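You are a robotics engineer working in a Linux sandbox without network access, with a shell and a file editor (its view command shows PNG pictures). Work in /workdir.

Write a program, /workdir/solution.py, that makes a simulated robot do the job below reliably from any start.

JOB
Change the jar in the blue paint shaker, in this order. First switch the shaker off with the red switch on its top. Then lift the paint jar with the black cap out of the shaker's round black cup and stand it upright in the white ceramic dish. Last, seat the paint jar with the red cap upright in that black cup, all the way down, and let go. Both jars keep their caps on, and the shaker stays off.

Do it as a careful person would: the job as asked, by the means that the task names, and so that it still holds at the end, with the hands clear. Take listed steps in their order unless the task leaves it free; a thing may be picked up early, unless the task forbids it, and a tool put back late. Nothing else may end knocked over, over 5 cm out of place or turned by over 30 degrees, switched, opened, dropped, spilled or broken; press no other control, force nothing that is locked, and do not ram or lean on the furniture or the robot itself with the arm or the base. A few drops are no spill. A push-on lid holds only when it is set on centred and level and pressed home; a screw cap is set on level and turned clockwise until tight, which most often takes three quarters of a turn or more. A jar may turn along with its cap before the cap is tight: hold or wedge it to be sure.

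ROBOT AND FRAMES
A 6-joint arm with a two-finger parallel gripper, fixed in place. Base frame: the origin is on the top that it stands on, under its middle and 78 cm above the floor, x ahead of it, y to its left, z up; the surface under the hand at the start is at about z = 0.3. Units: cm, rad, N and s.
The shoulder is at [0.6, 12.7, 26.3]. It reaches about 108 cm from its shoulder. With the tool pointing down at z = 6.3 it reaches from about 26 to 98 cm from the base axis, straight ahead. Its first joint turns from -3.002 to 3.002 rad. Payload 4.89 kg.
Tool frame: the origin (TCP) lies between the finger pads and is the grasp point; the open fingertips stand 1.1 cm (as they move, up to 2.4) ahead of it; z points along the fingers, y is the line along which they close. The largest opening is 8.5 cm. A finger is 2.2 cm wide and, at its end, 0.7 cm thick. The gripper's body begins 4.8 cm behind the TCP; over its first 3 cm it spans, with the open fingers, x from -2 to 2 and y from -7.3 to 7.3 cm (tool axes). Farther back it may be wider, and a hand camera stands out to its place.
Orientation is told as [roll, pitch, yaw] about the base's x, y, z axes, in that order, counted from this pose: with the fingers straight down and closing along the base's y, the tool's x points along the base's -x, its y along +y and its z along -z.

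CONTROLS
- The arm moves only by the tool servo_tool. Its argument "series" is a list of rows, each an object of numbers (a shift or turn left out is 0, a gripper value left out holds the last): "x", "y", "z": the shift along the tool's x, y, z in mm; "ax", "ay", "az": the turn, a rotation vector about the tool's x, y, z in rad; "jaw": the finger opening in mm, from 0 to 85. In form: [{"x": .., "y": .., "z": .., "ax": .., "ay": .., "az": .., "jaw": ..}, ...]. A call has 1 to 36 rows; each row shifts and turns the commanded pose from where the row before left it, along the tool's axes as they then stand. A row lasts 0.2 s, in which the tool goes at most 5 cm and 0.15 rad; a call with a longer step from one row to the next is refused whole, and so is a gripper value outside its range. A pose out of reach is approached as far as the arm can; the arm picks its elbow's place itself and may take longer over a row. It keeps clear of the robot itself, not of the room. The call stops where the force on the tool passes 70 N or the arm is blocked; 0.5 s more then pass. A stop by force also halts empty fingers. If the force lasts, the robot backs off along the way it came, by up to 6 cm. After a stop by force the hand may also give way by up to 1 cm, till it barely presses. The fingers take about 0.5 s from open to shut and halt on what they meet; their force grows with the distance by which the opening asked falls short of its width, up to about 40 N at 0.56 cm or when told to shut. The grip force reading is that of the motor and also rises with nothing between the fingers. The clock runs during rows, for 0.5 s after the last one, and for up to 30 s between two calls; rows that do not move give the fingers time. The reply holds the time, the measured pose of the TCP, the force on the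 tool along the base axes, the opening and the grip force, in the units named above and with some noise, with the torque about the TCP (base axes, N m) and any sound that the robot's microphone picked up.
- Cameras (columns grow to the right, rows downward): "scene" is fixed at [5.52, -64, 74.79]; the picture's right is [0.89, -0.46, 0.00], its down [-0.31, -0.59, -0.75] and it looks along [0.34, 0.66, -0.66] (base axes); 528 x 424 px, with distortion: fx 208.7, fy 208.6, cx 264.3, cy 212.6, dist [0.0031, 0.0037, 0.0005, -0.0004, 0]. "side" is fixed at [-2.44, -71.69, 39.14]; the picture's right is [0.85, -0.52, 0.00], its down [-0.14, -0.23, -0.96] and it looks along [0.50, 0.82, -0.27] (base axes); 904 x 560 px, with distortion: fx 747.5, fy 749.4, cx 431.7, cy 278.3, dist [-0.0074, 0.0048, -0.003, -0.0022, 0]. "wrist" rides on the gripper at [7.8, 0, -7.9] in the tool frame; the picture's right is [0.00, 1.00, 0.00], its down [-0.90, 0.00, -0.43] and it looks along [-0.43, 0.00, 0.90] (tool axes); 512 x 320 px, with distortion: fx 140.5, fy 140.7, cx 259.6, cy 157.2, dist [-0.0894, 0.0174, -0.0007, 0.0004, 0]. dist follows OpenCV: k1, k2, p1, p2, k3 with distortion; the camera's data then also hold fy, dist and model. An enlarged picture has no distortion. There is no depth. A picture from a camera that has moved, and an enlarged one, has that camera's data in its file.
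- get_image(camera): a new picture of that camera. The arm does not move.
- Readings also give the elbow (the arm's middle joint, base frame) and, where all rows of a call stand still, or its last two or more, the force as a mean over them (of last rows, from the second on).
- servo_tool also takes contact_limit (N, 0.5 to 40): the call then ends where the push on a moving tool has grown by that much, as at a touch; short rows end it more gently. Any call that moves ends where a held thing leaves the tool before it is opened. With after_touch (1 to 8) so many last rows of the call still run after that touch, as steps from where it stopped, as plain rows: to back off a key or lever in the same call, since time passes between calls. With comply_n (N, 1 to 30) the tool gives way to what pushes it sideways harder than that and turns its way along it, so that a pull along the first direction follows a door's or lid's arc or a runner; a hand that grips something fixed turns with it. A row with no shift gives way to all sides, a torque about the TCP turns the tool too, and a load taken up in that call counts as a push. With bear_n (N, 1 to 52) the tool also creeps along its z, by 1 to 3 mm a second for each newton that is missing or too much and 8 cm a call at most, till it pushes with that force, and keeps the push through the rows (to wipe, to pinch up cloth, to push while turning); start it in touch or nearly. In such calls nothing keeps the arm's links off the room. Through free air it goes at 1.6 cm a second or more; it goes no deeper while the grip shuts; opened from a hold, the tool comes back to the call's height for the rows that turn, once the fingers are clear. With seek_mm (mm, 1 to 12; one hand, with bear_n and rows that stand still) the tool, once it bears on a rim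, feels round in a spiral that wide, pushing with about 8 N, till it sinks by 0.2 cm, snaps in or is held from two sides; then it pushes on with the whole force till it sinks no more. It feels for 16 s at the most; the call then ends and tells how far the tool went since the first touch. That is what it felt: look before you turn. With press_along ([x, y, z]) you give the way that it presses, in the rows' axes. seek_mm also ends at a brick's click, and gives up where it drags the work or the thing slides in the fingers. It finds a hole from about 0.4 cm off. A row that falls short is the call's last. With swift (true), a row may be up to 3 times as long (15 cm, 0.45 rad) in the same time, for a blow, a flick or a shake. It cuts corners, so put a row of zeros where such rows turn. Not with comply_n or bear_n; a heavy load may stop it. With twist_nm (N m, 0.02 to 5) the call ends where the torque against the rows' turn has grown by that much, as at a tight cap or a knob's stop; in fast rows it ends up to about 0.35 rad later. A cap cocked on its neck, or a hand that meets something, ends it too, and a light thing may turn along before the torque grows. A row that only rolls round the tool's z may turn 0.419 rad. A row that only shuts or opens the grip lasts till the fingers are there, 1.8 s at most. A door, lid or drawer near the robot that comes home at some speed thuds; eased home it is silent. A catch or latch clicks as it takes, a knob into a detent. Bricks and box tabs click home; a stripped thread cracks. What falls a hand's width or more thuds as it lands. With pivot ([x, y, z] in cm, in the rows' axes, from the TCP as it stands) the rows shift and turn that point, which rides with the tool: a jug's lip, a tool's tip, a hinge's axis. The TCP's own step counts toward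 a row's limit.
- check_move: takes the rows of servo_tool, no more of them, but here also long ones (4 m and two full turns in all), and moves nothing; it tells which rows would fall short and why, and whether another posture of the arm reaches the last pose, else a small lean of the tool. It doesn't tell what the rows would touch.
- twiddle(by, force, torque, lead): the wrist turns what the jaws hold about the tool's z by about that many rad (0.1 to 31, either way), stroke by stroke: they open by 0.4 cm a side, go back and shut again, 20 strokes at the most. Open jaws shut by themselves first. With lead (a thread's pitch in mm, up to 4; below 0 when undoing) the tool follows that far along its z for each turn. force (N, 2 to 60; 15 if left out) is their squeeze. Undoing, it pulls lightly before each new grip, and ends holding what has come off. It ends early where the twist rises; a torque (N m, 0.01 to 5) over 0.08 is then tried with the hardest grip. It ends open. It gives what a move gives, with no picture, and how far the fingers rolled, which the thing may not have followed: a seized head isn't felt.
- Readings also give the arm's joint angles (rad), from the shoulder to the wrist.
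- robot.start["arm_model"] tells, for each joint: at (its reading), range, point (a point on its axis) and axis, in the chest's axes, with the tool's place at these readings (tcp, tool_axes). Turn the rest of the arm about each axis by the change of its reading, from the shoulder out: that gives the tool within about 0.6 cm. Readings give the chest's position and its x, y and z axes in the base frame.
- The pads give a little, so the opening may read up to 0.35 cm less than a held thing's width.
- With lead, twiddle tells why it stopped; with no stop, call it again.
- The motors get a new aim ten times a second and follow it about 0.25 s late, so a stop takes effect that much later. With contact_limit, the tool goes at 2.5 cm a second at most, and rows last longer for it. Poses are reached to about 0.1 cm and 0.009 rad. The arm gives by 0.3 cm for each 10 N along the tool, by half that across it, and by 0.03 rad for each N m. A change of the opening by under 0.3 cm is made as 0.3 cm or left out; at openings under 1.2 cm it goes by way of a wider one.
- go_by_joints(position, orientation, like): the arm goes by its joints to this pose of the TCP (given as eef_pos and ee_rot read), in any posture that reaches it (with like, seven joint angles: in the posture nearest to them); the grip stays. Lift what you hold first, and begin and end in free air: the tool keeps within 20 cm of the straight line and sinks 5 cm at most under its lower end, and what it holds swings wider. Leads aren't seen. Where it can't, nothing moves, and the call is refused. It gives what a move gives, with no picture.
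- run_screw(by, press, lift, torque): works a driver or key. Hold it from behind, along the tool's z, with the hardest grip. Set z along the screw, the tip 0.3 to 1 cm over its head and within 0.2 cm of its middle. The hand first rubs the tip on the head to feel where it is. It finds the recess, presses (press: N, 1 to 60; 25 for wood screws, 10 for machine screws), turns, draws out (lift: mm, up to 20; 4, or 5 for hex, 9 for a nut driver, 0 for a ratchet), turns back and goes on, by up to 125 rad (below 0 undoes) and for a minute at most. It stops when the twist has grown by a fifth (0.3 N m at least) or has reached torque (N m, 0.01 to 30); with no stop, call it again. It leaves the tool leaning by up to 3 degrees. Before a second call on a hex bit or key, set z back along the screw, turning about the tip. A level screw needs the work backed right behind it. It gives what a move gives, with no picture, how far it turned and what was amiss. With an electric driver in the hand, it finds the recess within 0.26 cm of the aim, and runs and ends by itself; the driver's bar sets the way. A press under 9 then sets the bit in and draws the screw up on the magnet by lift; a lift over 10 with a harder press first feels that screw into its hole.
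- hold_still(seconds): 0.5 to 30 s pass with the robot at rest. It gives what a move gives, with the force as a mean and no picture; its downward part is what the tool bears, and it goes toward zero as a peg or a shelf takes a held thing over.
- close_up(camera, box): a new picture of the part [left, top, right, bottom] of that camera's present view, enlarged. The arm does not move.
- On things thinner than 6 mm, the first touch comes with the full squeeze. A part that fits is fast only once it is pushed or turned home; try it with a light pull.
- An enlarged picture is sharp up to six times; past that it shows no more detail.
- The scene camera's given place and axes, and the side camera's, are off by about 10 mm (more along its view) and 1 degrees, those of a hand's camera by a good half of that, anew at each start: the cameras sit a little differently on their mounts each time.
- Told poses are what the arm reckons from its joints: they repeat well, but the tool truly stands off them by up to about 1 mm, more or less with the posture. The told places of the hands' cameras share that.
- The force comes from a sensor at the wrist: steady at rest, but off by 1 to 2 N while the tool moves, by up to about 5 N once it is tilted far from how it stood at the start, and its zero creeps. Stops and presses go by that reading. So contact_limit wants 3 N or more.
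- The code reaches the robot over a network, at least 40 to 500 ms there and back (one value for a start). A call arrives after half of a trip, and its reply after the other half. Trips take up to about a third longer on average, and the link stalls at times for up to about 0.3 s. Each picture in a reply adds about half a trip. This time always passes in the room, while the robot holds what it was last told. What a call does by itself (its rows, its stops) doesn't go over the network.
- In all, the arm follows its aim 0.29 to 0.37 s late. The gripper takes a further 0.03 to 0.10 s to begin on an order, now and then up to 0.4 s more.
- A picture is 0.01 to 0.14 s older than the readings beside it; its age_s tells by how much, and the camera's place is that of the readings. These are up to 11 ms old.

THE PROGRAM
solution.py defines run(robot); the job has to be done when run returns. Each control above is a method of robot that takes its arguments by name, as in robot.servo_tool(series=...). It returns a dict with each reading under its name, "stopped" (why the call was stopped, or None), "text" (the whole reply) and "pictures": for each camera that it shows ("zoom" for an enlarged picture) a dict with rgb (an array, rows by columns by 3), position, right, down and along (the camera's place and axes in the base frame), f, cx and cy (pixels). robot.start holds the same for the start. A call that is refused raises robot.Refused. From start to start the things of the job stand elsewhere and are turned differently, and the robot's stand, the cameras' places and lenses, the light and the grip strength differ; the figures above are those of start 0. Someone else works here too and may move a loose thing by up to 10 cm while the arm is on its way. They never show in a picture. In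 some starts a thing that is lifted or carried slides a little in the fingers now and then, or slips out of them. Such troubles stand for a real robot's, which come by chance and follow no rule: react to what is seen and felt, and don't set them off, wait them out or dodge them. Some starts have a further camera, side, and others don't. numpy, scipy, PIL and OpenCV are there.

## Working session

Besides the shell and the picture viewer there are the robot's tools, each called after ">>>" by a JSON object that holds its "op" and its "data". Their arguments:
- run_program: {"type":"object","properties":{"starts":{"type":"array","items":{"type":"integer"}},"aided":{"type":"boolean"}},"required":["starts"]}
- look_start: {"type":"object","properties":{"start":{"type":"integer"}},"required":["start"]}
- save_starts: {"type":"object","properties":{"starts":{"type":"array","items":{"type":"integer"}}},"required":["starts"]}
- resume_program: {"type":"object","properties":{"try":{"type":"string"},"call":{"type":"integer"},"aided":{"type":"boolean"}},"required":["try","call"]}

Start 0 reads:
time: 0.0
eef_pos: [46.19, 31.73, 36.69]
ee_rot: [0.0, 0.0, 0.0]
wrist_force: [0.0, 0.0, 0.0]
ft_torque: [0.0, 0.0, 0.0]
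opening: 8.53
grasp_force: 0.1
joint angles: [0.403, 0.024, 0.0, 1.749, 1.773, 1.571, 0.403]
elbow: [6.73, 1.0, 68.82]
chest position: [-0.0, -0.0, 26.3]
chest axes: [[1.0, 0.0, 0.0], [0.0, 1.0, 0.0], [0.0, 0.0, 1.0]]
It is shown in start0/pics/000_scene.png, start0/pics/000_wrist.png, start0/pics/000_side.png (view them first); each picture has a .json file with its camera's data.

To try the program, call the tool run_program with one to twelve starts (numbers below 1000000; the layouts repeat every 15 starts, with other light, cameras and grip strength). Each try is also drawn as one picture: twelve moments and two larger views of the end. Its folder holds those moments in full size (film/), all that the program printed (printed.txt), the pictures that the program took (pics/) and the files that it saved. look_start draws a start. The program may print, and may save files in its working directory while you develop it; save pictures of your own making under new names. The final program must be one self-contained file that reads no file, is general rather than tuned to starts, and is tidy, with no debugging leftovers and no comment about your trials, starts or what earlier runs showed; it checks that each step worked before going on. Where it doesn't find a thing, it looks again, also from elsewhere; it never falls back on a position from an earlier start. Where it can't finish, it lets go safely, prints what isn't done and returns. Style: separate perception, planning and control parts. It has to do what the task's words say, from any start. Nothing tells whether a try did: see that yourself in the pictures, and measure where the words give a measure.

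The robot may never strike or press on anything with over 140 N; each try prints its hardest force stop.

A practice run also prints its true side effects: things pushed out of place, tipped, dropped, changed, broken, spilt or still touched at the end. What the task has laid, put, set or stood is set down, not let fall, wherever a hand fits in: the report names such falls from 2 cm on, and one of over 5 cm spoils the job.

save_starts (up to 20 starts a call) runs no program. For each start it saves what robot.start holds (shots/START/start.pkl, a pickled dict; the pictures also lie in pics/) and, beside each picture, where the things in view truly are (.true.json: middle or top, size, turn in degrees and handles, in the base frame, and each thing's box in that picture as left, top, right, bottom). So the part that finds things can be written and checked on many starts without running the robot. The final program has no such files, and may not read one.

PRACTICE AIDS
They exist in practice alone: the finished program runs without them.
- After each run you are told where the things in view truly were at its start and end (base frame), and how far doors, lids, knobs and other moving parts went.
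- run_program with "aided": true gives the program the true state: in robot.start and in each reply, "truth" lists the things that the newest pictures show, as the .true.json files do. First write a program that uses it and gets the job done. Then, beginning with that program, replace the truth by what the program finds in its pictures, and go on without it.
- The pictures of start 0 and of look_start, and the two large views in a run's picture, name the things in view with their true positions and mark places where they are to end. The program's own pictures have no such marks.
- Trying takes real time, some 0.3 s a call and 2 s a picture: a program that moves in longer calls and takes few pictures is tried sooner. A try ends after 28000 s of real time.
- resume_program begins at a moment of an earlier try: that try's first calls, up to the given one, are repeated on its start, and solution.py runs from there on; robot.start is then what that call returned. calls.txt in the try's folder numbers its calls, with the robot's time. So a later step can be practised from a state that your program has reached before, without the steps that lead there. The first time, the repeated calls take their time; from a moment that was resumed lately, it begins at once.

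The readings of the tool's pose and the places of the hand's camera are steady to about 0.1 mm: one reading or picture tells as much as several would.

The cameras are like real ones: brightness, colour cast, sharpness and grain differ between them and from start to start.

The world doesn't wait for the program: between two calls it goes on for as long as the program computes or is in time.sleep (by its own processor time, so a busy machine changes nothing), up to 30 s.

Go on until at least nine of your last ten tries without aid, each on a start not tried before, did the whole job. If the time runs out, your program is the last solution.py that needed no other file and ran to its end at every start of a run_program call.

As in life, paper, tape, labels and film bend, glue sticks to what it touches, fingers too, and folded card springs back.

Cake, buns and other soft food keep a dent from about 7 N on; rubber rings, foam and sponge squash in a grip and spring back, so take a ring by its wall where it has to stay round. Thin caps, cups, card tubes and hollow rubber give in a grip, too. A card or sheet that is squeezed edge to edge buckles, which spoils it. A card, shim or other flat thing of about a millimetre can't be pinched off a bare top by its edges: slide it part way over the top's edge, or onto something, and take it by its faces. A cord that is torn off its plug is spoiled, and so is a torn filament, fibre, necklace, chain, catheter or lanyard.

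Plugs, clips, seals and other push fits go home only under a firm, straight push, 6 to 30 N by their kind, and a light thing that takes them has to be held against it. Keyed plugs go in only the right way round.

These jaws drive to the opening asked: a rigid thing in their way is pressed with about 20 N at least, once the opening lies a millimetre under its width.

```bash
cd /workdir; ls -laR . | head -50; for f in start0/pics/*.json; do echo $f; cat $f; echo; done; nproc; free -g; python3 -c "import cv2, scipy, numpy; print(cv2.__version__, scipy.__version__, numpy.__version__)"; python3 --version
```

```text
.:
total 16
drwxr-xr-x  4 agent agent 4096 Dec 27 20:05 .
drwxr-xr-x 22 root  root  4096 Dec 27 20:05 ..
drwxr-xr-x  2 agent agent 4096 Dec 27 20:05 pics
drwxr-xr-x  3 agent agent 4096 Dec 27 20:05 start0

./pics:
total 8
drwxr-xr-x 2 agent agent 4096 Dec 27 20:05 .
drwxr-xr-x 4 agent agent 4096 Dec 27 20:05 ..

./start0:
total 12
drwxr-xr-x 3 agent agent 4096 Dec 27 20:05 .
drwxr-xr-x 4 agent agent 4096 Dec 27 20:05 ..
drwxr-xr-x 2 agent agent 4096 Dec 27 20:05 pics

./start0/pics:
total 1248
drwxr-xr-x 2 agent agent   4096 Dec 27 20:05 .
drwxr-xr-x 3 agent agent   4096 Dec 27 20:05 ..
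-rw-r--r-- 1 agent agent    270 Jan  1  1970 000_scene.json
-rw-r--r-- 1 agent agent 339256 Jan  1  1970 000_scene.png
-rw-r--r-- 1 agent agent    274 Jan  1  1970 000_side.json
-rw-r--r-- 1 agent agent 675225 Jan  1  1970 000_side.png
-rw-r--r-- 1 agent agent    273 Jan  1  1970 000_wrist.json
-rw-r--r-- 1 agent agent 240807 Jan  1  1970 000_wrist.png
start0/pics/000_scene.json
{"position": [5.52, -64.0, 74.79], "right": [0.8872, -0.4613, 0.0], "down": [-0.3067, -0.59, -0.7469], "along": [0.3445, 0.6627, -0.6649], "f": 208.7, "cx": 264.3, "cy": 212.6, "fy": 208.6, "dist": [0.0031, 0.0037, 0.0005, -0.0004, 0], "model": "radial", "age_s": 0.095}
start0/pics/000_side.json
{"position": [-2.44, -71.69, 39.14], "right": [0.8542, -0.5199, 0.0], "down": [-0.1415, -0.2325, -0.9622], "along": [0.5003, 0.822, -0.2722], "f": 747.5, "cx": 431.7, "cy": 278.3, "fy": 749.4, "dist": [-0.0074, 0.0048, -0.003, -0.0022, 0], "model": "radial", "age_s": 0.076}
start0/pics/000_wrist.json
{"position": [38.37, 31.61, 44.65], "right": [-0.0001, 1.0, -0.0002], "down": [0.9022, 0.0001, 0.4313], "along": [0.4313, -0.0002, -0.9022], "f": 140.5, "cx": 259.6, "cy": 157.2, "fy": 140.7, "dist": [-0.0894, 0.0174, -0.0007, 0.0004, 0], "model": "radial", "age_s": 0.101}
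2
               total        used        free      shared  buff/cache   available
Mem:               3           0           3           0           0           3
Swap:              0           0           0
4.12.0 1.16.1 2.3.5
Python 3.13.15
```

View /workdir/start0/pics/000_scene.png

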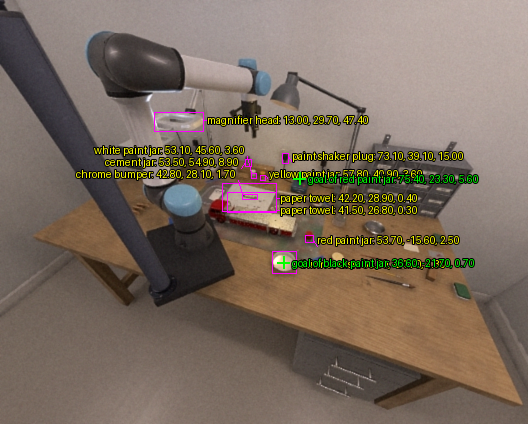

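View /workdir/start0/pics/000_wrist.png

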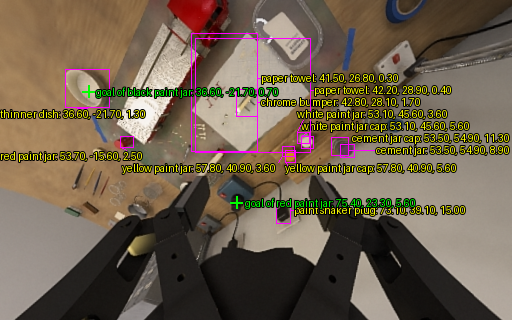

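View /workdir/start0/pics/000_side.png

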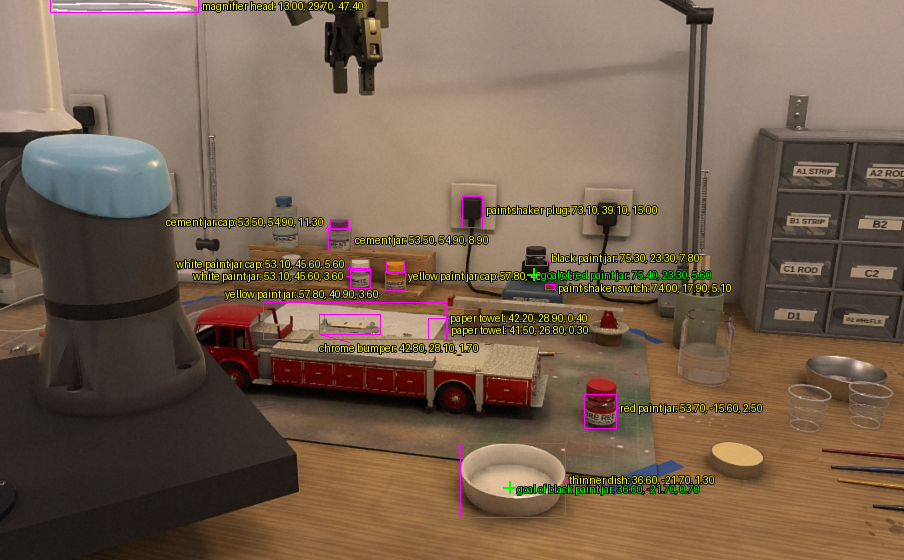

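>>> {"op": "save_starts", "data": {"starts": [0,1,2,3,4,5,6,7,8,9,10,11,12,13,14]}}

```text
shots/0: start.pkl, pics/000_scene.true.json, pics/000_wrist.true.json, pics/000_side.true.json
shots/1: start.pkl, pics/000_scene.true.json, pics/000_wrist.true.json, pics/000_side.true.json
shots/2: start.pkl, pics/000_scene.true.json, pics/000_wrist.true.json, pics/000_side.true.json
shots/3: start.pkl, pics/000_scene.true.json, pics/000_wrist.true.json, pics/000_side.true.json
shots/4: start.pkl, pics/000_scene.true.json, pics/000_wrist.true.json, pics/000_side.true.json
shots/5: start.pkl, pics/000_scene.true.json, pics/000_wrist.true.json, pics/000_side.true.json
shots/6: start.pkl, pics/000_scene.true.json, pics/000_wrist.true.json, pics/000_side.true.json
shots/7: start.pkl, pics/000_scene.true.json, pics/000_wrist.true.json, pics/000_side.true.json
shots/8: start.pkl, pics/000_scene.true.json, pics/000_wrist.true.json, pics/000_side.true.json
shots/9: start.pkl, pics/000_scene.true.json, pics/000_wrist.true.json, pics/000_side.true.json
shots/10: start.pkl, pics/000_scene.true.json, pics/000_wrist.true.json, pics/000_side.true.json
shots/11: start.pkl, pics/000_scene.true.json, pics/000_wrist.true.json, pics/000_side.true.json
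shots/12: start.pkl, pics/000_scene.true.json, pics/000_wrist.true.json, pics/000_side.true.json
shots/13: start.pkl, pics/000_scene.true.json, pics/000_wrist.true.json, pics/000_side.true.json
shots/14: start.pkl, pics/000_scene.true.json, pics/000_wrist.true.json, pics/000_side.true.json
```

```bash
cd /workdir; ls shots/0 shots/0/pics; cat shots/0/pics/000_side.true.json | head -150; python3 -c "
import pickle
d=pickle.load(open('shots/0/start.pkl','rb'))
for k,v in d.items():
    if k=='pictures':
        for c,p in v.items(): print(c,{a:(b if a!='rgb' else b.shape) for a,b in p.items()})
    else: print(k,v)
"
```

```text
shots/0:
pics
start.pkl

shots/0/pics:
000_scene.json
000_scene.png
000_scene.true.json
000_side.json
000_side.png
000_side.true.json
000_wrist.json
000_wrist.png
000_wrist.true.json
{"time_s": 0.0, "things": [{"name": "paint shaker switch", "centre": [74.0, 17.9, 5.1], "handles": [[74.1, 18.0, 5.4]], "moves": "turns", "axis": [-0.71, 0.71, 0.0], "pivot": [74.0, 17.9, 5.0], "now": 14.0, "shut_open": [-14.0, 14.0], "box": [545, 284, 554, 289]}, {"name": "black paint jar", "centre": [75.3, 23.3, 7.8], "size": [3.5, 3.5, 4.4], "yaw": 176.0, "tilt": 0, "foot_top_z": [5.6, 10.0], "box": [525, 255, 547, 265]}, {"name": "thinner dish", "centre": [36.6, -21.7, 1.3], "size": [10.0, 9.8, 2.5], "yaw": -142.0, "tilt": 0, "foot_top_z": [0.0, 2.5], "box": [460, 443, 565, 517]}, {"name": "red paint jar", "centre": [53.7, -15.6, 2.5], "size": [3.5, 3.5, 4.4], "yaw": -45.0, "tilt": 0, "foot_top_z": [0.3, 4.7], "box": [584, 394, 616, 428]}, {"name": "shaker well", "top": [75.4, 23.3, 5.6], "size": [3.9, 3.9], "yaw": 178.0}, {"name": "yellow paint jar cap", "centre": [57.8, 40.9, 5.6], "size": [3.3, 3.3, 1.2], "yaw": -32.0, "tilt": 0, "foot_top_z": [5.0, 6.2], "box":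 [386, 261, 404, 272]}, {"name": "white paint jar cap", "centre": [53.1, 45.6, 5.6], "size": [3.3, 3.3, 1.2], "yaw": -39.0, "tilt": 0, "foot_top_z": [5.0, 6.2], "box": [351, 259, 369, 270]}, {"name": "paint shaker plug", "centre": [73.1, 39.1, 15.0], "size": [3.6, 4.0, 4.3], "yaw": -45.0, "tilt": 90, "foot_top_z": [13.0, 17.0], "box": [462, 196, 482, 227]}, {"name": "magnifier head", "centre": [13.0, 29.7, 47.4], "handles": [[6.2, 22.8, 47.4]], "moves": "turns", "axis": [-0.71, 0.71, 0.0], "pivot": [20.4, 37.1, 48.3], "now": -0.0, "shut_open": [-15.0, 60.0], "box": [50, -20, 198, 12]}, {"name": "cement jar cap", "centre": [53.5, 54.9, 11.3], "size": [3.3, 3.3, 1.2], "yaw": -54.0, "tilt": 0, "foot_top_z": [10.7, 11.9], "box": [330, 219, 348, 229]}, {"name": "chrome bumper", "centre": [42.8, 28.1, 1.7], "size": [3.7, 9.6, 2.5], "yaw": 48.0, "tilt": 0, "foot_top_z": [0.4, 2.9], "box": [319, 314, 380, 334]}, {"name": "yellow paint jar", "centre": [57.8, 40.9, 3.6], "size": [3.5, 3.5, 4.4], "yaw": -32.0, "tilt": 0, "foot_top_z": [1.4, 5.8], "box": [385, 271, 405, 290]}, {"name": "paper towel", "centre": [42.2, 28.9, 0.4], "corners": [[39.8, 46.5, 0.3], [25.8, 31.9, 0.4], [43.8, 11.7, 0.4], [58.9, 25.6, 0.4]], "top_z": 0.6, "own_corners": [[25.8, 31.9, 0.4], [43.8, 11.7, 0.4], [58.9, 25.6, 0.4], [39.8, 46.5, 0.3]], "lies_open": 1.0, "box": [263, 302, 446, 339]}, {"name": "white paint jar", "centre": [53.1, 45.6, 3.6], "size": [3.5, 3.5, 4.4], "yaw": -39.0, "tilt": 0, "foot_top_z": [1.4, 5.8], "box": [350, 268, 370, 288]}, {"name": "paper towel", "centre": [41.5, 26.8, 0.3], "corners": [[58.7, 24.8, 0.3], [38.6, 43.5, 0.3], [24.7, 28.4, 0.3], [44.3, 10.3, 0.7]], "top_z": 0.7, "own_corners": [[24.7, 28.4, 0.3], [44.3, 10.3, 0.7], [58.7, 24.8, 0.3], [38.6, 43.5, 0.3]], "lies_open":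 1.0, "box": [428, 318, 447, 339]}, {"name": "cement jar", "centre": [53.5, 54.9, 8.9], "size": [4.2, 4.2, 5.3], "yaw": -54.0, "tilt": 0, "foot_top_z": [6.2, 11.5], "box": [328, 228, 351, 251]}]}stopped None
text time: 0.0
eef_pos: [46.19, 31.73, 36.69]
ee_rot: [0.0, 0.0, 0.0]
wrist_force: [0.0, 0.0, 0.0]
ft_torque: [0.0, 0.0, 0.0]
opening: 8.53
grasp_force: 0.1
joint angles: [0.403, 0.024, 0.0, 1.749, 1.773, 1.571, 0.403]
elbow: [6.73, 1.0, 68.82]
chest position: [-0.0, -0.0, 26.3]
chest axes: [[1.0, 0.0, 0.0], [0.0, 1.0, 0.0], [0.0, 0.0, 1.0]]
time 0.0
eef_pos [46.19, 31.73, 36.69]
ee_rot [0.0, 0.0, 0.0]
wrist_force [0.0, 0.0, 0.0]
ft_torque [0.0, 0.0, 0.0]
opening 8.53
grasp_force 0.1
joint angles [0.403, 0.024, 0.0, 1.749, 1.773, 1.571, 0.403]
elbow [6.73, 1.0, 68.82]
chest position [-0.0, -0.0, 26.3]
chest axes [[1.0, 0.0, 0.0], [0.0, 1.0, 0.0], [0.0, 0.0, 1.0]]
scene {'position': array([  5.52, -64.  ,  74.79]), 'right': array([ 0.8872, -0.4613,  0.    ]), 'down': array([-0.3067, -0.59  , -0.7469]), 'along': array([ 0.3445,  0.6627, -0.6649]), 'f': 208.7, 'cx': 264.3, 'cy': 212.6, 'fy': 208.6, 'dist': array([ 0.0031,  0.0037,  0.0005, -0.0004,  0.    ]), 'model': 'radial', 'age_s': 0.095, 'rgb': (424, 528, 3)}
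wrist {'position': array([38.37, 31.61, 44.65]), 'right': array([-1.e-04,  1.e+00, -2.e-04]), 'down': array([9.022e-01, 1.000e-04, 4.313e-01]), 'along': array([ 4.313e-01, -2.000e-04, -9.022e-01]), 'f': 140.5, 'cx': 259.6, 'cy': 157.2, 'fy': 140.7, 'dist': array([-0.0894,  0.0174, -0.0007,  0.0004,  0.    ]), 'model': 'radial', 'age_s': 0.101, 'rgb': (320, 512, 3)}
side {'position': array([ -2.44, -71.69,  39.14]), 'right': array([ 0.8542, -0.5199,  0.    ]), 'down': array([-0.1415, -0.2325, -0.9622]), 'along': array([ 0.5003,  0.822 , -0.2722]), 'f': 747.5, 'cx': 431.7, 'cy': 278.3, 'fy': 749.4, 'dist': array([-0.0074,  0.0048, -0.003 , -0.0022,  0.    ]), 'model': 'radial', 'age_s': 0.076, 'rgb': (560, 904, 3)}
arm_model {'at': [0.40352, 0.02426, 0.0, 1.74899, 1.77308, 1.5708, 0.40352], 'range': [[-2.96706, 2.96706], [-1.65806, 1.95477], [0.0, 0.0], [0.03491, 2.86234], [-1.15192, 4.76475], [-2.96706, 2.96706], [-3.05433, 3.05433]], 'point': [[6.0, 0.0, 0.0], [0.58, 12.69, 0.0], [0.58, 12.69, 0.0], [6.67, 1.05, 42.49], [41.99, 16.13, 34.61], [37.0, 27.81, 34.61], [46.2, 31.73, 24.61]], 'axis': [[0.0, 0.0, 1.0], [-0.3926, 0.9197, 0.0], [0.0, 0.0, 0.0], [-0.3926, 0.9197, 0.0], [0.3926, -0.9197, 0.0], [-0.9197, -0.3926, 0.0002], [-0.0001, -0.0001, -1.0]], 'slides': [False, False, False, False, False, False, False], 'tcp': [46.2, 31.73, 10.4], 'tool_axes': [[-1.0, 0.0, 0.0001], [0.0, 1.0, -0.0001], [-0.0001, -0.0001, -1.0]]}
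```

```bash
cd /workdir; cat > tr.py <<'E'
import json,pickle,glob,numpy as np
def truth(s):
    T={}
    for f in sorted(glob.glob(f'shots/{s}/pics/*.true.json')):
        for t in json.load(open(f))['things']:
            T.setdefault(t['name'],t)
    return T
def start(s): return pickle.load(open(f'shots/{s}/start.pkl','rb'))
E
python3 -c "
from tr import *
for s in range(15):
    T=truth(s);d=start(s)
    print(s,list(d['pictures']),d['eef_pos'],d['ee_rot'],d['chest position'],d['joint angles'])
    for n in ['paint shaker switch','black paint jar','shaker well','thinner dish','red paint jar']:
        t=T.get(n)
        if t: print('   ',n,{k:v for k,v in t.items() if k not in('name','box','moves','shut_open')})
    print('    ',[n for n in T])
    for c,p in d['pictures'].items(): print('    ',c,p['position'],p['along'],p['f'],p['rgb'].shape)
"
```

```text
0 ['scene', 'wrist', 'side'] [46.19, 31.73, 36.69] [0.0, 0.0, 0.0] [-0.0, -0.0, 26.3] [0.403, 0.024, 0.0, 1.749, 1.773, 1.571, 0.403]
    paint shaker switch {'centre': [74.0, 17.9, 5.1], 'handles': [[74.1, 18.0, 5.4]], 'axis': [-0.71, 0.71, 0.0], 'pivot': [74.0, 17.9, 5.0], 'now': 14.0}
    black paint jar {'centre': [75.3, 23.3, 7.8], 'size': [3.5, 3.5, 4.4], 'yaw': 176.0, 'tilt': 0, 'foot_top_z': [5.6, 10.0]}
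    shaker well {'top': [75.4, 23.3, 5.6], 'size': [3.9, 3.9], 'yaw': 178.0}
    thinner dish {'centre': [36.6, -21.7, 1.3], 'size': [10.0, 9.8, 2.5], 'yaw': -142.0, 'tilt': 0, 'foot_top_z': [0.0, 2.5]}
    red paint jar {'centre': [53.7, -15.6, 2.5], 'size': [3.5, 3.5, 4.4], 'yaw': -45.0, 'tilt': 0, 'foot_top_z': [0.3, 4.7]}
     ['paint shaker switch', 'black paint jar', 'thinner dish', 'red paint jar', 'shaker well', 'yellow paint jar cap', 'white paint jar cap', 'paint shaker plug', 'magnifier head', 'cement jar cap', 'chrome bumper', 'yellow paint jar', 'paper towel', 'white paint jar', 'cement jar']
     scene [  5.52 -64.    74.79] [ 0.3445  0.6627 -0.6649] 208.7 (424, 528, 3)
     wrist [38.37 31.61 44.65] [ 4.313e-01 -2.000e-04 -9.022e-01] 140.5 (320, 512, 3)
     side [ -2.44 -71.69  39.14] [ 0.5003  0.822  -0.2722] 747.5 (560, 904, 3)
1 ['scene', 'wrist', 'side'] [54.31, 2.83, 36.37] [0.0, 0.0, 0.002] [0.01, 0.0, 26.28] [-0.223, -0.042, 0.0, 1.824, 1.78, 1.571, -0.225]
    paint shaker switch {'centre': [74.0, 17.9, 5.1], 'handles': [[74.1, 18.0, 5.4]], 'axis': [-0.71, 0.71, 0.0], 'pivot': [74.0, 17.9, 5.0], 'now': 14.0}
    black paint jar {'centre': [75.7, 23.0, 7.8], 'size': [3.5, 3.5, 4.4], 'yaw': -95.0, 'tilt': 0, 'foot_top_z': [5.6, 10.0]}
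    shaker well {'top': [75.6, 23.1, 5.6], 'size': [3.9, 3.9], 'yaw': -92.0}
    thinner dish {'centre': [29.6, -26.4, 1.2], 'size': [10.0, 9.8, 2.5], 'yaw': 102.0, 'tilt': 0, 'foot_top_z': [0.0, 2.5]}
    red paint jar {'centre': [53.7, -15.5, 2.5], 'size': [3.5, 3.5, 4.4], 'yaw': -45.0, 'tilt': 0, 'foot_top_z': [0.3, 4.7]}
     ['paint shaker switch', 'black paint jar', 'thinner dish', 'red paint jar', 'shaker well', 'boom extension', 'boom', 'pin drill', 'putty stick', 'cocktail stick', 'red paint jar cap', 'rear left wheel', 'model fire axe', 'wooden block']
     scene [ 21.99 -64.06  74.62] [-0.0044  0.623  -0.7822] 210.6 (424, 528, 3)
     wrist [46.53  2.75 44.36] [ 0.4295  0.0025 -0.9031] 140.5 (320, 512, 3)
     side [115.72 -61.61  38.05] [-0.7394  0.647  -0.1861] 784.8 (560, 904, 3)
2 ['scene', 'wrist', 'side'] [23.4, -41.51, 32.57] [-0.003, 0.002, 0.0] [-0.01, 0.01, 26.31] [-1.475, -0.105, 0.0, 1.983, 1.88, 1.573, -1.475]
    paint shaker switch {'centre': [40.3, -65.0, 5.1], 'handles': [[40.3, -65.1, 5.4]], 'axis': [1.0, 0.0, 0.0], 'pivot': [40.3, -65.0, 5.0], 'now': 14.0}
    black paint jar {'centre': [43.2, -70.2, 7.8], 'size': [3.5, 3.5, 4.4], 'yaw': -52.0, 'tilt': 0, 'foot_top_z': [5.6, 10.0]}
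    shaker well {'top': [43.2, -70.2, 5.6], 'size': [3.9, 3.9], 'yaw': -50.0}
    thinner dish {'centre': [54.0, 3.5, 1.2], 'size': [10.0, 9.8, 2.5], 'yaw': -119.0, 'tilt': 0, 'foot_top_z': [0.0, 2.5]}
    red paint jar {'centre': [31.0, -27.0, 2.5], 'size': [3.5, 3.5, 4.4], 'yaw': 180.0, 'tilt': 0, 'foot_top_z': [0.3, 4.7]}
     ['paint shaker switch', 'black paint jar', 'thinner dish', 'red paint jar', 'shaker well', 'rinsing jar', 'stirring stick', 'red paint jar cap', 'boom turntable', 'brush pot', 'wooden stand', 'boom', 'mixing cup', 'styrene strip']
     scene [40.12 63.72 59.01] [ 0.0818 -0.8499 -0.5205] 257.7 (424, 528, 3)
     wrist [ 15.71 -41.59  40.61] [ 0.4283 -0.0036 -0.9036] 140.5 (320, 512, 3)
     side [117.6   24.68  45.6 ] [-0.8373 -0.4342 -0.3323] 730.9 (560, 904, 3)
3 ['scene', 'wrist', 'side'] [37.11, 11.35, 32.84] [0.0, 0.0, 0.0] [-0.01, -0.0, 26.3] [-0.066, -0.442, 0.0, 2.21, 1.768, 1.571, -0.068]
    paint shaker switch {'centre': [74.0, 17.9, 5.1], 'handles': [[74.1, 18.0, 5.4]], 'axis': [-0.71, 0.71, 0.0], 'pivot': [74.0, 17.9, 5.0], 'now': 14.0}
    black paint jar {'centre': [75.9, 23.2, 7.8], 'size': [3.5, 3.5, 4.4], 'yaw': -39.0, 'tilt': 0, 'foot_top_z': [5.6, 10.0]}
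    shaker well {'top': [75.9, 23.2, 5.6], 'size': [3.9, 3.9], 'yaw': -37.0}
    thinner dish {'centre': [47.3, -36.5, 1.2], 'size': [10.0, 9.8, 2.5], 'yaw': 153.0, 'tilt': 0, 'foot_top_z': [0.0, 2.5]}
    red paint jar {'centre': [53.7, -15.5, 2.5], 'size': [3.5, 3.5, 4.4], 'yaw': -45.0, 'tilt': 0, 'foot_top_z': [0.3, 4.7]}
     ['paint shaker switch', 'black paint jar', 'thinner dish', 'red paint jar', 'shaker well', 'boom rest', 'model fire truck', 'truck cab', 'magnifier head', 'rear left wheel', 'front left wheel', 'headlight bezel', 'chrome bumper', 'paper towel']
     scene [ 39.98 -63.89  58.77] [-0.0166  0.7343 -0.6786] 206.1 (424, 528, 3)
     wrist [29.39 11.28 40.87] [ 4.305e-01 -4.000e-04 -9.026e-01] 140.5 (320, 512, 3)
     side [ -3.47 -71.92  48.36] [ 0.6107  0.6969 -0.376 ] 667.3 (560, 904, 3)
4 ['scene', 'wrist', 'side'] [42.67, -28.4, 33.45] [0.0, 0.0, 0.0] [-0.01, 0.0, 26.29] [-0.953, -0.075, 0.0, 1.93, 1.855, 1.571, -0.951]
    paint shaker switch {'centre': [74.0, 17.9, 5.1], 'handles': [[74.1, 18.0, 5.4]], 'axis': [-0.71, 0.71, 0.0], 'pivot': [74.0, 17.9, 5.0], 'now': 14.0}
    black paint jar {'centre': [75.5, 23.1, 7.8], 'size': [3.5, 3.5, 4.4], 'yaw': -132.0, 'tilt': 0, 'foot_top_z': [5.6, 10.0]}
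    shaker well {'top': [75.5, 23.1, 5.6], 'size': [3.9, 3.9], 'yaw': -130.0}
    thinner dish {'centre': [43.0, -31.0, 1.2], 'size': [10.0, 9.8, 2.5], 'yaw': 99.0, 'tilt': 0, 'foot_top_z': [0.0, 2.5]}
    red paint jar {'centre': [53.7, -15.6, 2.5], 'size': [3.5, 3.5, 4.4], 'yaw': -45.0, 'tilt': 0, 'foot_top_z': [0.3, 4.7]}
     ['paint shaker switch', 'black paint jar', 'thinner dish', 'red paint jar', 'shaker well', 'red paint jar cap', 'wax tin', 'rear left wheel', 'cocktail stick', 'mixing cup']
     scene [22.34 49.08 74.65] [ 0.2266 -0.6109 -0.7586] 237.0 (424, 528, 3)
     wrist [ 35.07 -28.35  41.47] [ 4.310e-01  4.000e-04 -9.024e-01] 140.5 (320, 512, 3)
     side [ 99.02 -73.28  51.86] [-0.566   0.7302 -0.3826] 784.8 (560, 904, 3)
5 ['scene', 'wrist', 'side'] [33.57, 37.71, 31.14] [0.0, 0.0, 0.0] [0.02, 0.0, 26.31] [0.648, -0.049, 0.0, 1.969, 1.92, 1.571, 0.649]
    paint shaker switch {'centre': [74.0, 17.9, 5.1], 'handles': [[74.1, 18.0, 5.4]], 'axis': [-0.71, 0.71, 0.0], 'pivot': [74.0, 17.9, 5.0], 'now': 14.0}
    black paint jar {'centre': [76.0, 23.4, 7.8], 'size': [3.5, 3.5, 4.4], 'yaw': 10.0, 'tilt': 0, 'foot_top_z': [5.6, 10.0]}
    shaker well {'top': [76.0, 23.4, 5.6], 'size': [3.9, 3.9], 'yaw': 12.0}
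    thinner dish {'centre': [36.6, -44.0, 1.2], 'size': [10.0, 9.8, 2.5], 'yaw': -97.0, 'tilt': 0, 'foot_top_z': [0.0, 2.5]}
    red paint jar {'centre': [53.7, -15.6, 2.5], 'size': [3.5, 3.5, 4.4], 'yaw': -45.0, 'tilt': 0, 'foot_top_z': [0.3, 4.7]}
     ['paint shaker switch', 'black paint jar', 'thinner dish', 'red paint jar', 'shaker well', 'magnifier head', 'thinner bottle cap', 'tub lid', 'silver paint jar cap', 'cement jar cap', 'truck cab', 'chrome bumper', 'white paint jar cap', 'paper towel', 'silver paint jar']
     scene [ 22.4  -49.19  58.59] [ 0.2632  0.5337 -0.8037] 175.4 (424, 528, 3)
     wrist [25.79 37.81 39.15] [ 0.4303  0.001  -0.9027] 140.5 (320, 512, 3)
     side [114.6  -58.41  39.91] [-0.7792  0.5749 -0.2497] 676.9 (560, 904, 3)
6 ['scene', 'wrist', 'side'] [49.46, -30.5, 39.94] [0.0, 0.0, 0.0] [-0.01, -0.01, 26.3] [-0.867, 0.058, 0.0, 1.63, 1.688, 1.571, -0.867]
    paint shaker switch {'centre': [74.0, 17.9, 5.1], 'handles': [[74.1, 18.0, 5.4]], 'axis': [-0.71, 0.71, 0.0], 'pivot': [74.0, 17.9, 5.0], 'now': 14.0}
    black paint jar {'centre': [75.4, 23.2, 7.8], 'size': [3.5, 3.5, 4.4], 'yaw': -168.0, 'tilt': 0, 'foot_top_z': [5.6, 10.0]}
    shaker well {'top': [75.4, 23.3, 5.6], 'size': [3.9, 3.9], 'yaw': -166.0}
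    thinner dish {'centre': [23.0, -28.9, 1.2], 'size': [10.0, 9.8, 2.5], 'yaw': 52.0, 'tilt': 0, 'foot_top_z': [0.0, 2.5]}
    red paint jar {'centre': [53.7, -15.6, 2.5], 'size': [3.5, 3.5, 4.4], 'yaw': -45.0, 'tilt': 0, 'foot_top_z': [0.3, 4.7]}
     ['paint shaker switch', 'black paint jar', 'thinner dish', 'red paint jar', 'shaker well', 'red paint jar cap', 'wax tin', 'mixing cup']
     scene [  5.76 -64.    58.96] [ 0.5038  0.6623 -0.5545] 262.2 (424, 528, 3)
     wrist [ 41.83 -30.37  47.94] [ 4.290e-01 -4.000e-04 -9.033e-01] 140.5 (320, 512, 3)
     side [ 123.63 -108.83   50.52] [-0.6101  0.7602 -0.2235] 784.8 (560, 904, 3)
7 ['scene', 'wrist', 'side'] [48.94, 28.61, 39.69] [0.0, 0.0, 0.0] [-0.01, -0.01, 26.3] [0.325, 0.023, 0.0, 1.674, 1.695, 1.571, 0.325]
    paint shaker switch {'centre': [70.5, 21.4, 5.1], 'handles': [[70.6, 21.5, 5.4]], 'axis': [-0.71, 0.71, 0.0], 'pivot': [70.5, 21.4, 5.0], 'now': 14.0}
    black paint jar {'centre': [72.2, 26.6, 7.8], 'size': [3.5, 3.5, 4.4], 'yaw': -77.0, 'tilt': 0, 'foot_top_z': [5.6, 10.0]}
    shaker well {'top': [72.2, 26.6, 5.6], 'size': [3.9, 3.9], 'yaw': -75.0}
    thinner dish {'centre': [20.2, -27.8, 1.2], 'size': [10.0, 9.8, 2.5], 'yaw': 127.0, 'tilt': 0, 'foot_top_z': [0.0, 2.5]}
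    red paint jar {'centre': [50.2, -12.0, 2.5], 'size': [3.5, 3.5, 4.4], 'yaw': -45.0, 'tilt': 0, 'foot_top_z': [0.3, 4.7]}
     ['paint shaker switch', 'black paint jar', 'thinner dish', 'red paint jar', 'shaker well', 'paint shaker plug', 'black paint jar cap', 'yellow paint jar cap', 'boom extension', 'wooden block', 'headlight bezel', 'white paint jar cap', 'boom', 'chrome bumper', 'yellow paint jar']
     scene [ 22.33 -49.04  74.68] [ 0.2185  0.6353 -0.7408] 215.8 (424, 528, 3)
     wrist [41.37 28.64 47.71] [ 4.276e-01 -8.000e-04 -9.040e-01] 140.5 (320, 512, 3)
     side [ 78.56 -87.65  44.79] [-0.4675  0.8442 -0.2623] 743.7 (560, 904, 3)
8 ['scene', 'wrist', 'side'] [44.08, -10.09, 30.5] [0.0, 0.0, 0.002] [-0.0, 0.02, 26.3] [-0.607, -0.236, 0.0, 2.143, 1.906, 1.571, -0.607]
    paint shaker switch {'centre': [74.0, 17.9, 5.1], 'handles': [[74.1, 18.0, 5.4]], 'axis': [-0.71, 0.71, 0.0], 'pivot': [74.0, 17.9, 5.0], 'now': 14.0}
    black paint jar {'centre': [75.8, 23.1, 7.8], 'size': [3.5, 3.5, 4.4], 'yaw': -77.0, 'tilt': 0, 'foot_top_z': [5.6, 10.0]}
    shaker well {'top': [75.7, 23.1, 5.6], 'size': [3.9, 3.9], 'yaw': -75.0}
    thinner dish {'centre': [30.1, -33.4, 1.2], 'size': [10.0, 9.8, 2.5], 'yaw': 98.0, 'tilt': 0, 'foot_top_z': [0.0, 2.5]}
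    red paint jar {'centre': [53.7, -15.5, 2.5], 'size': [3.5, 3.5, 4.4], 'yaw': -45.0, 'tilt': 0, 'foot_top_z': [0.3, 4.7]}
     ['paint shaker switch', 'black paint jar', 'thinner dish', 'red paint jar', 'shaker well', 'red paint jar cap', 'rear left wheel', 'cocktail stick', 'model fire truck', 'pin drill', 'boom rest', 'model fire axe', 'wax tin']
     scene [ 39.79 -49.23  74.51] [-0.1403  0.51   -0.8487] 240.5 (424, 528, 3)
     wrist [ 36.26 -10.1   38.52] [ 4.309e-01  5.000e-04 -9.024e-01] 140.5 (320, 512, 3)
     side [101.72 -77.97  40.65] [-0.6244  0.7469 -0.2287] 761.4 (560, 904, 3)
9 ['scene', 'wrist', 'side'] [43.22, 10.89, 36.32] [0.0, -0.002, 0.0] [0.0, -0.01, 26.31] [-0.068, -0.293, 0.0, 2.03, 1.738, 1.571, -0.068]
    paint shaker switch {'centre': [74.0, 17.9, 5.1], 'handles': [[74.1, 18.0, 5.4]], 'axis': [-0.71, 0.71, 0.0], 'pivot': [74.0, 17.9, 5.0], 'now': 14.0}
    black paint jar {'centre': [75.9, 23.2, 7.8], 'size': [3.5, 3.5, 4.4], 'yaw': -39.0, 'tilt': 0, 'foot_top_z': [5.6, 10.0]}
    shaker well {'top': [75.9, 23.2, 5.6], 'size': [3.9, 3.9], 'yaw': -37.0}
    thinner dish {'centre': [38.3, -44.3, 1.2], 'size': [10.0, 9.8, 2.5], 'yaw': 115.0, 'tilt': 0, 'foot_top_z': [0.0, 2.5]}
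    red paint jar {'centre': [53.7, -15.5, 2.5], 'size': [3.5, 3.5, 4.4], 'yaw': -45.0, 'tilt': 0, 'foot_top_z': [0.3, 4.7]}
     ['paint shaker switch', 'black paint jar', 'thinner dish', 'red paint jar', 'shaker well', 'boom rest', 'model fire truck', 'boom extension', 'headlight bezel', 'magnifier head', 'rear left wheel', 'truck cab', 'wooden block', 'boom', 'chrome bumper', 'paper towel']
     scene [ 22.1  -49.12  58.58] [ 0.0652  0.5833 -0.8097] 175.4 (424, 528, 3)
     wrist [35.6  10.9  44.31] [ 4.335e-01  4.000e-04 -9.012e-01] 140.5 (320, 512, 3)
     side [ 24.96 -99.93  46.97] [ 0.1087  0.9282 -0.3558] 687.2 (560, 904, 3)
10 ['scene', 'wrist', 'side'] [41.63, -32.89, 39.24] [0.0, 0.0, 0.0] [-0.01, -0.01, 26.29] [-1.025, -0.052, 0.0, 1.759, 1.707, 1.571, -1.025]
    paint shaker switch {'centre': [40.3, -65.0, 5.1], 'handles': [[40.3, -65.1, 5.4]], 'axis': [1.0, 0.0, 0.0], 'pivot': [40.3, -65.0, 5.0], 'now': 14.0}
    black paint jar {'centre': [42.9, -69.7, 7.8], 'size': [3.5, 3.5, 4.4], 'yaw': 93.0, 'tilt': 0, 'foot_top_z': [5.6, 10.0]}
    shaker well {'top': [43.0, -69.7, 5.6], 'size': [3.9, 3.9], 'yaw': 95.0}
    thinner dish {'centre': [48.9, 1.9, 1.2], 'size': [10.0, 9.8, 2.5], 'yaw': 20.0, 'tilt': 0, 'foot_top_z': [0.0, 2.5]}
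    red paint jar {'centre': [31.0, -27.0, 2.5], 'size': [3.5, 3.5, 4.4], 'yaw': 180.0, 'tilt': 0, 'foot_top_z': [0.3, 4.7]}
     ['paint shaker switch', 'black paint jar', 'thinner dish', 'red paint jar', 'shaker well', 'red paint jar cap', 'rear right wheel', 'rear left wheel', 'boom', 'boom extension', 'pin drill', 'model fire truck', 'model fire axe', 'boom rest', 'boom turntable', 'wooden block']
     scene [  5.98 -64.46  74.78] [ 0.6488  0.3526 -0.6743] 238.3 (424, 528, 3)
     wrist [ 34.06 -32.92  47.26] [ 4.309e-01 -1.000e-04 -9.024e-01] 140.5 (320, 512, 3)
     side [71.53 55.96 52.26] [-0.4386 -0.795  -0.4191] 632.0 (560, 904, 3)
11 ['scene', 'wrist', 'side'] [45.5, 7.86, 38.27] [0.0, 0.0, 0.002] [0.01, -0.01, 26.31] [-0.143, -0.26, 0.0, 1.957, 1.696, 1.571, -0.145]
    paint shaker switch {'centre': [74.0, 17.9, 5.1], 'handles': [[74.1, 18.0, 5.4]], 'axis': [-0.71, 0.71, 0.0], 'pivot': [74.0, 17.9, 5.0], 'now': 14.0}
    black paint jar {'centre': [75.9, 23.6, 7.8], 'size': [3.5, 3.5, 4.4], 'yaw': 32.0, 'tilt': 0, 'foot_top_z': [5.6, 10.0]}
    shaker well {'top': [75.9, 23.5, 5.6], 'size': [3.9, 3.9], 'yaw': 35.0}
    thinner dish {'centre': [24.5, -22.9, 1.2], 'size': [10.0, 9.8, 2.5], 'yaw': -128.0, 'tilt': 0, 'foot_top_z': [0.0, 2.5]}
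    red paint jar {'centre': [53.7, -15.5, 2.5], 'size': [3.5, 3.5, 4.4], 'yaw': -45.0, 'tilt': 0, 'foot_top_z': [0.3, 4.7]}
     ['paint shaker switch', 'black paint jar', 'thinner dish', 'red paint jar', 'shaker well', 'boom rest', 'model fire truck', 'boom extension', 'rear left wheel', 'model fire axe', 'putty stick', 'ladder bracket', 'boom']
     scene [ 22.47 -63.81  59.  ] [ 0.3103  0.7896 -0.5293] 217.4 (424, 528, 3)
     wrist [37.72  7.73 46.29] [ 0.4313  0.0017 -0.9022] 140.5 (320, 512, 3)
     side [117.22 -53.03  46.65] [-0.7576  0.584  -0.2915] 784.8 (560, 904, 3)
12 ['scene', 'wrist', 'side'] [43.1, 19.77, 38.56] [0.002, 0.0, 0.0] [0.01, 0.0, 26.29] [0.164, -0.213, 0.0, 1.915, 1.7, 1.569, 0.164]
    paint shaker switch {'centre': [74.0, 17.9, 5.1], 'handles': [[74.1, 18.0, 5.4]], 'axis': [-0.71, 0.71, 0.0], 'pivot': [74.0, 17.9, 5.0], 'now': 14.0}
    black paint jar {'centre': [76.0, 23.4, 7.8], 'size': [3.5, 3.5, 4.4], 'yaw': 14.0, 'tilt': 0, 'foot_top_z': [5.6, 10.0]}
    shaker well {'top': [75.9, 23.4, 5.6], 'size': [3.9, 3.9], 'yaw': 17.0}
    thinner dish {'centre': [21.2, -29.6, 1.2], 'size': [10.0, 9.8, 2.5], 'yaw': 75.0, 'tilt': 0, 'foot_top_z': [0.0, 2.5]}
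    red paint jar {'centre': [53.7, -15.6, 2.5], 'size': [3.5, 3.5, 4.4], 'yaw': -45.0, 'tilt': 0, 'foot_top_z': [0.3, 4.7]}
     ['paint shaker switch', 'black paint jar', 'thinner dish', 'red paint jar', 'shaker well', 'magnifier head', 'boom rest', 'model fire truck', 'ladder bracket', 'chrome bumper', 'truck cab', 'paper towel', 'boom extension', 'model fire axe']
     scene [ 22.83 -49.34  58.72] [ 0.5519  0.4349 -0.7116] 181.9 (424, 528, 3)
     wrist [35.28 19.76 46.57] [ 0.4298  0.0016 -0.9029] 140.5 (320, 512, 3)
     side [136.3  -87.27  57.29] [-0.7153  0.636  -0.2895] 784.8 (560, 904, 3)
13 ['scene', 'wrist', 'side'] [37.43, 30.5, 31.8] [0.0, 0.0, 0.0] [-0.01, -0.02, 26.32] [0.459, -0.129, 0.0, 2.023, 1.894, 1.571, 0.461]
    paint shaker switch {'centre': [74.0, 17.9, 5.1], 'handles': [[74.1, 18.0, 5.4]], 'axis': [-0.71, 0.71, 0.0], 'pivot': [74.0, 17.9, 5.0], 'now': 14.0}
    black paint jar {'centre': [75.6, 23.7, 7.8], 'size': [3.5, 3.5, 4.4], 'yaw': 86.0, 'tilt': 0, 'foot_top_z': [5.6, 10.0]}
    shaker well {'top': [75.7, 23.6, 5.6], 'size': [3.9, 3.9], 'yaw': 88.0}
    thinner dish {'centre': [48.5, -42.4, 1.2], 'size': [10.0, 9.8, 2.5], 'yaw': 125.0, 'tilt': 0, 'foot_top_z': [0.0, 2.5]}
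    red paint jar {'centre': [53.7, -15.6, 2.5], 'size': [3.5, 3.5, 4.4], 'yaw': -45.0, 'tilt': 0, 'foot_top_z': [0.3, 4.7]}
     ['paint shaker switch', 'black paint jar', 'thinner dish', 'red paint jar', 'shaker well', 'magnifier head', 'chrome bumper', 'boom rest', 'truck cab', 'paper towel', 'front right wheel', 'headlight bezel', 'white paint jar cap', 'yellow paint jar cap']
     scene [  5.36 -63.78  58.99] [ 0.2361  0.8083 -0.5394] 228.9 (424, 528, 3)
     wrist [29.77 30.42 39.8 ] [ 4.308e-01 -3.000e-04 -9.024e-01] 140.5 (320, 512, 3)
     side [ -1.3  -77.66  45.35] [ 0.5704  0.742  -0.3524] 667.0 (560, 904, 3)
14 ['scene', 'wrist', 'side'] [40.39, -25.62, 35.7] [0.0, 0.0, 0.0] [-0.0, -0.0, 26.31] [-0.958, -0.18, 0.0, 1.962, 1.782, 1.571, -0.958]
    paint shaker switch {'centre': [40.3, -65.0, 5.1], 'handles': [[40.3, -65.1, 5.4]], 'axis': [1.0, 0.0, 0.0], 'pivot': [40.3, -65.0, 5.0], 'now': 14.0}
    black paint jar {'centre': [43.3, -70.1, 7.8], 'size': [3.5, 3.5, 4.4], 'yaw': -33.0, 'tilt': 0, 'foot_top_z': [5.6, 10.0]}
    shaker well {'top': [43.3, -70.2, 5.6], 'size': [3.9, 3.9], 'yaw': -30.0}
    thinner dish {'centre': [39.5, 5.1, 1.2], 'size': [10.0, 9.8, 2.5], 'yaw': -3.0, 'tilt': 0, 'foot_top_z': [0.0, 2.5]}
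    red paint jar {'centre': [31.0, -27.0, 2.5], 'size': [3.5, 3.5, 4.4], 'yaw': 180.0, 'tilt': 0, 'foot_top_z': [0.3, 4.7]}
     ['paint shaker switch', 'black paint jar', 'thinner dish', 'red paint jar', 'shaker well', 'red paint jar cap', 'rear left wheel', 'model fire truck', 'pin drill', 'boom rest', 'boom', 'boom extension', 'wax tin', 'rinsing jar', 'boom turntable']
     scene [22.89 63.99 75.11] [ 0.5855 -0.6686 -0.4585] 245.3 (424, 528, 3)
     wrist [ 32.74 -25.69  43.72] [ 4.295e-01  2.000e-04 -9.030e-01] 140.5 (320, 512, 3)
     side [78.84 58.66 34.96] [-0.5798 -0.7847 -0.2192] 784.8 (560, 904, 3)
```

```bash
cd /workdir; mkdir -p v; python3 -c "
from tr import *
import cv2
for c,n,sc in (('scene',3,1),('wrist',3,1),('side',2,1)):
    ims=[start(s)['pictures'][c]['rgb'][:,:,::-1].copy() for s in range(15)]
    for i,im in enumerate(ims): cv2.putText(im,str(i),(5,20),0,0.7,(0,255,255),2)
    while len(ims)%(n*3): ims.append(ims[0]*0)
    for k in range(0,len(ims),n*3):
        cv2.imwrite(f'v/{c}_{k}.png',np.vstack([np.hstack(ims[j:j+n]) for j in range(k,k+n*3,n)]))
"; ls v
```

```text
scene_0.png
scene_9.png
side_0.png
side_12.png
side_6.png
wrist_0.png
wrist_9.png
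```

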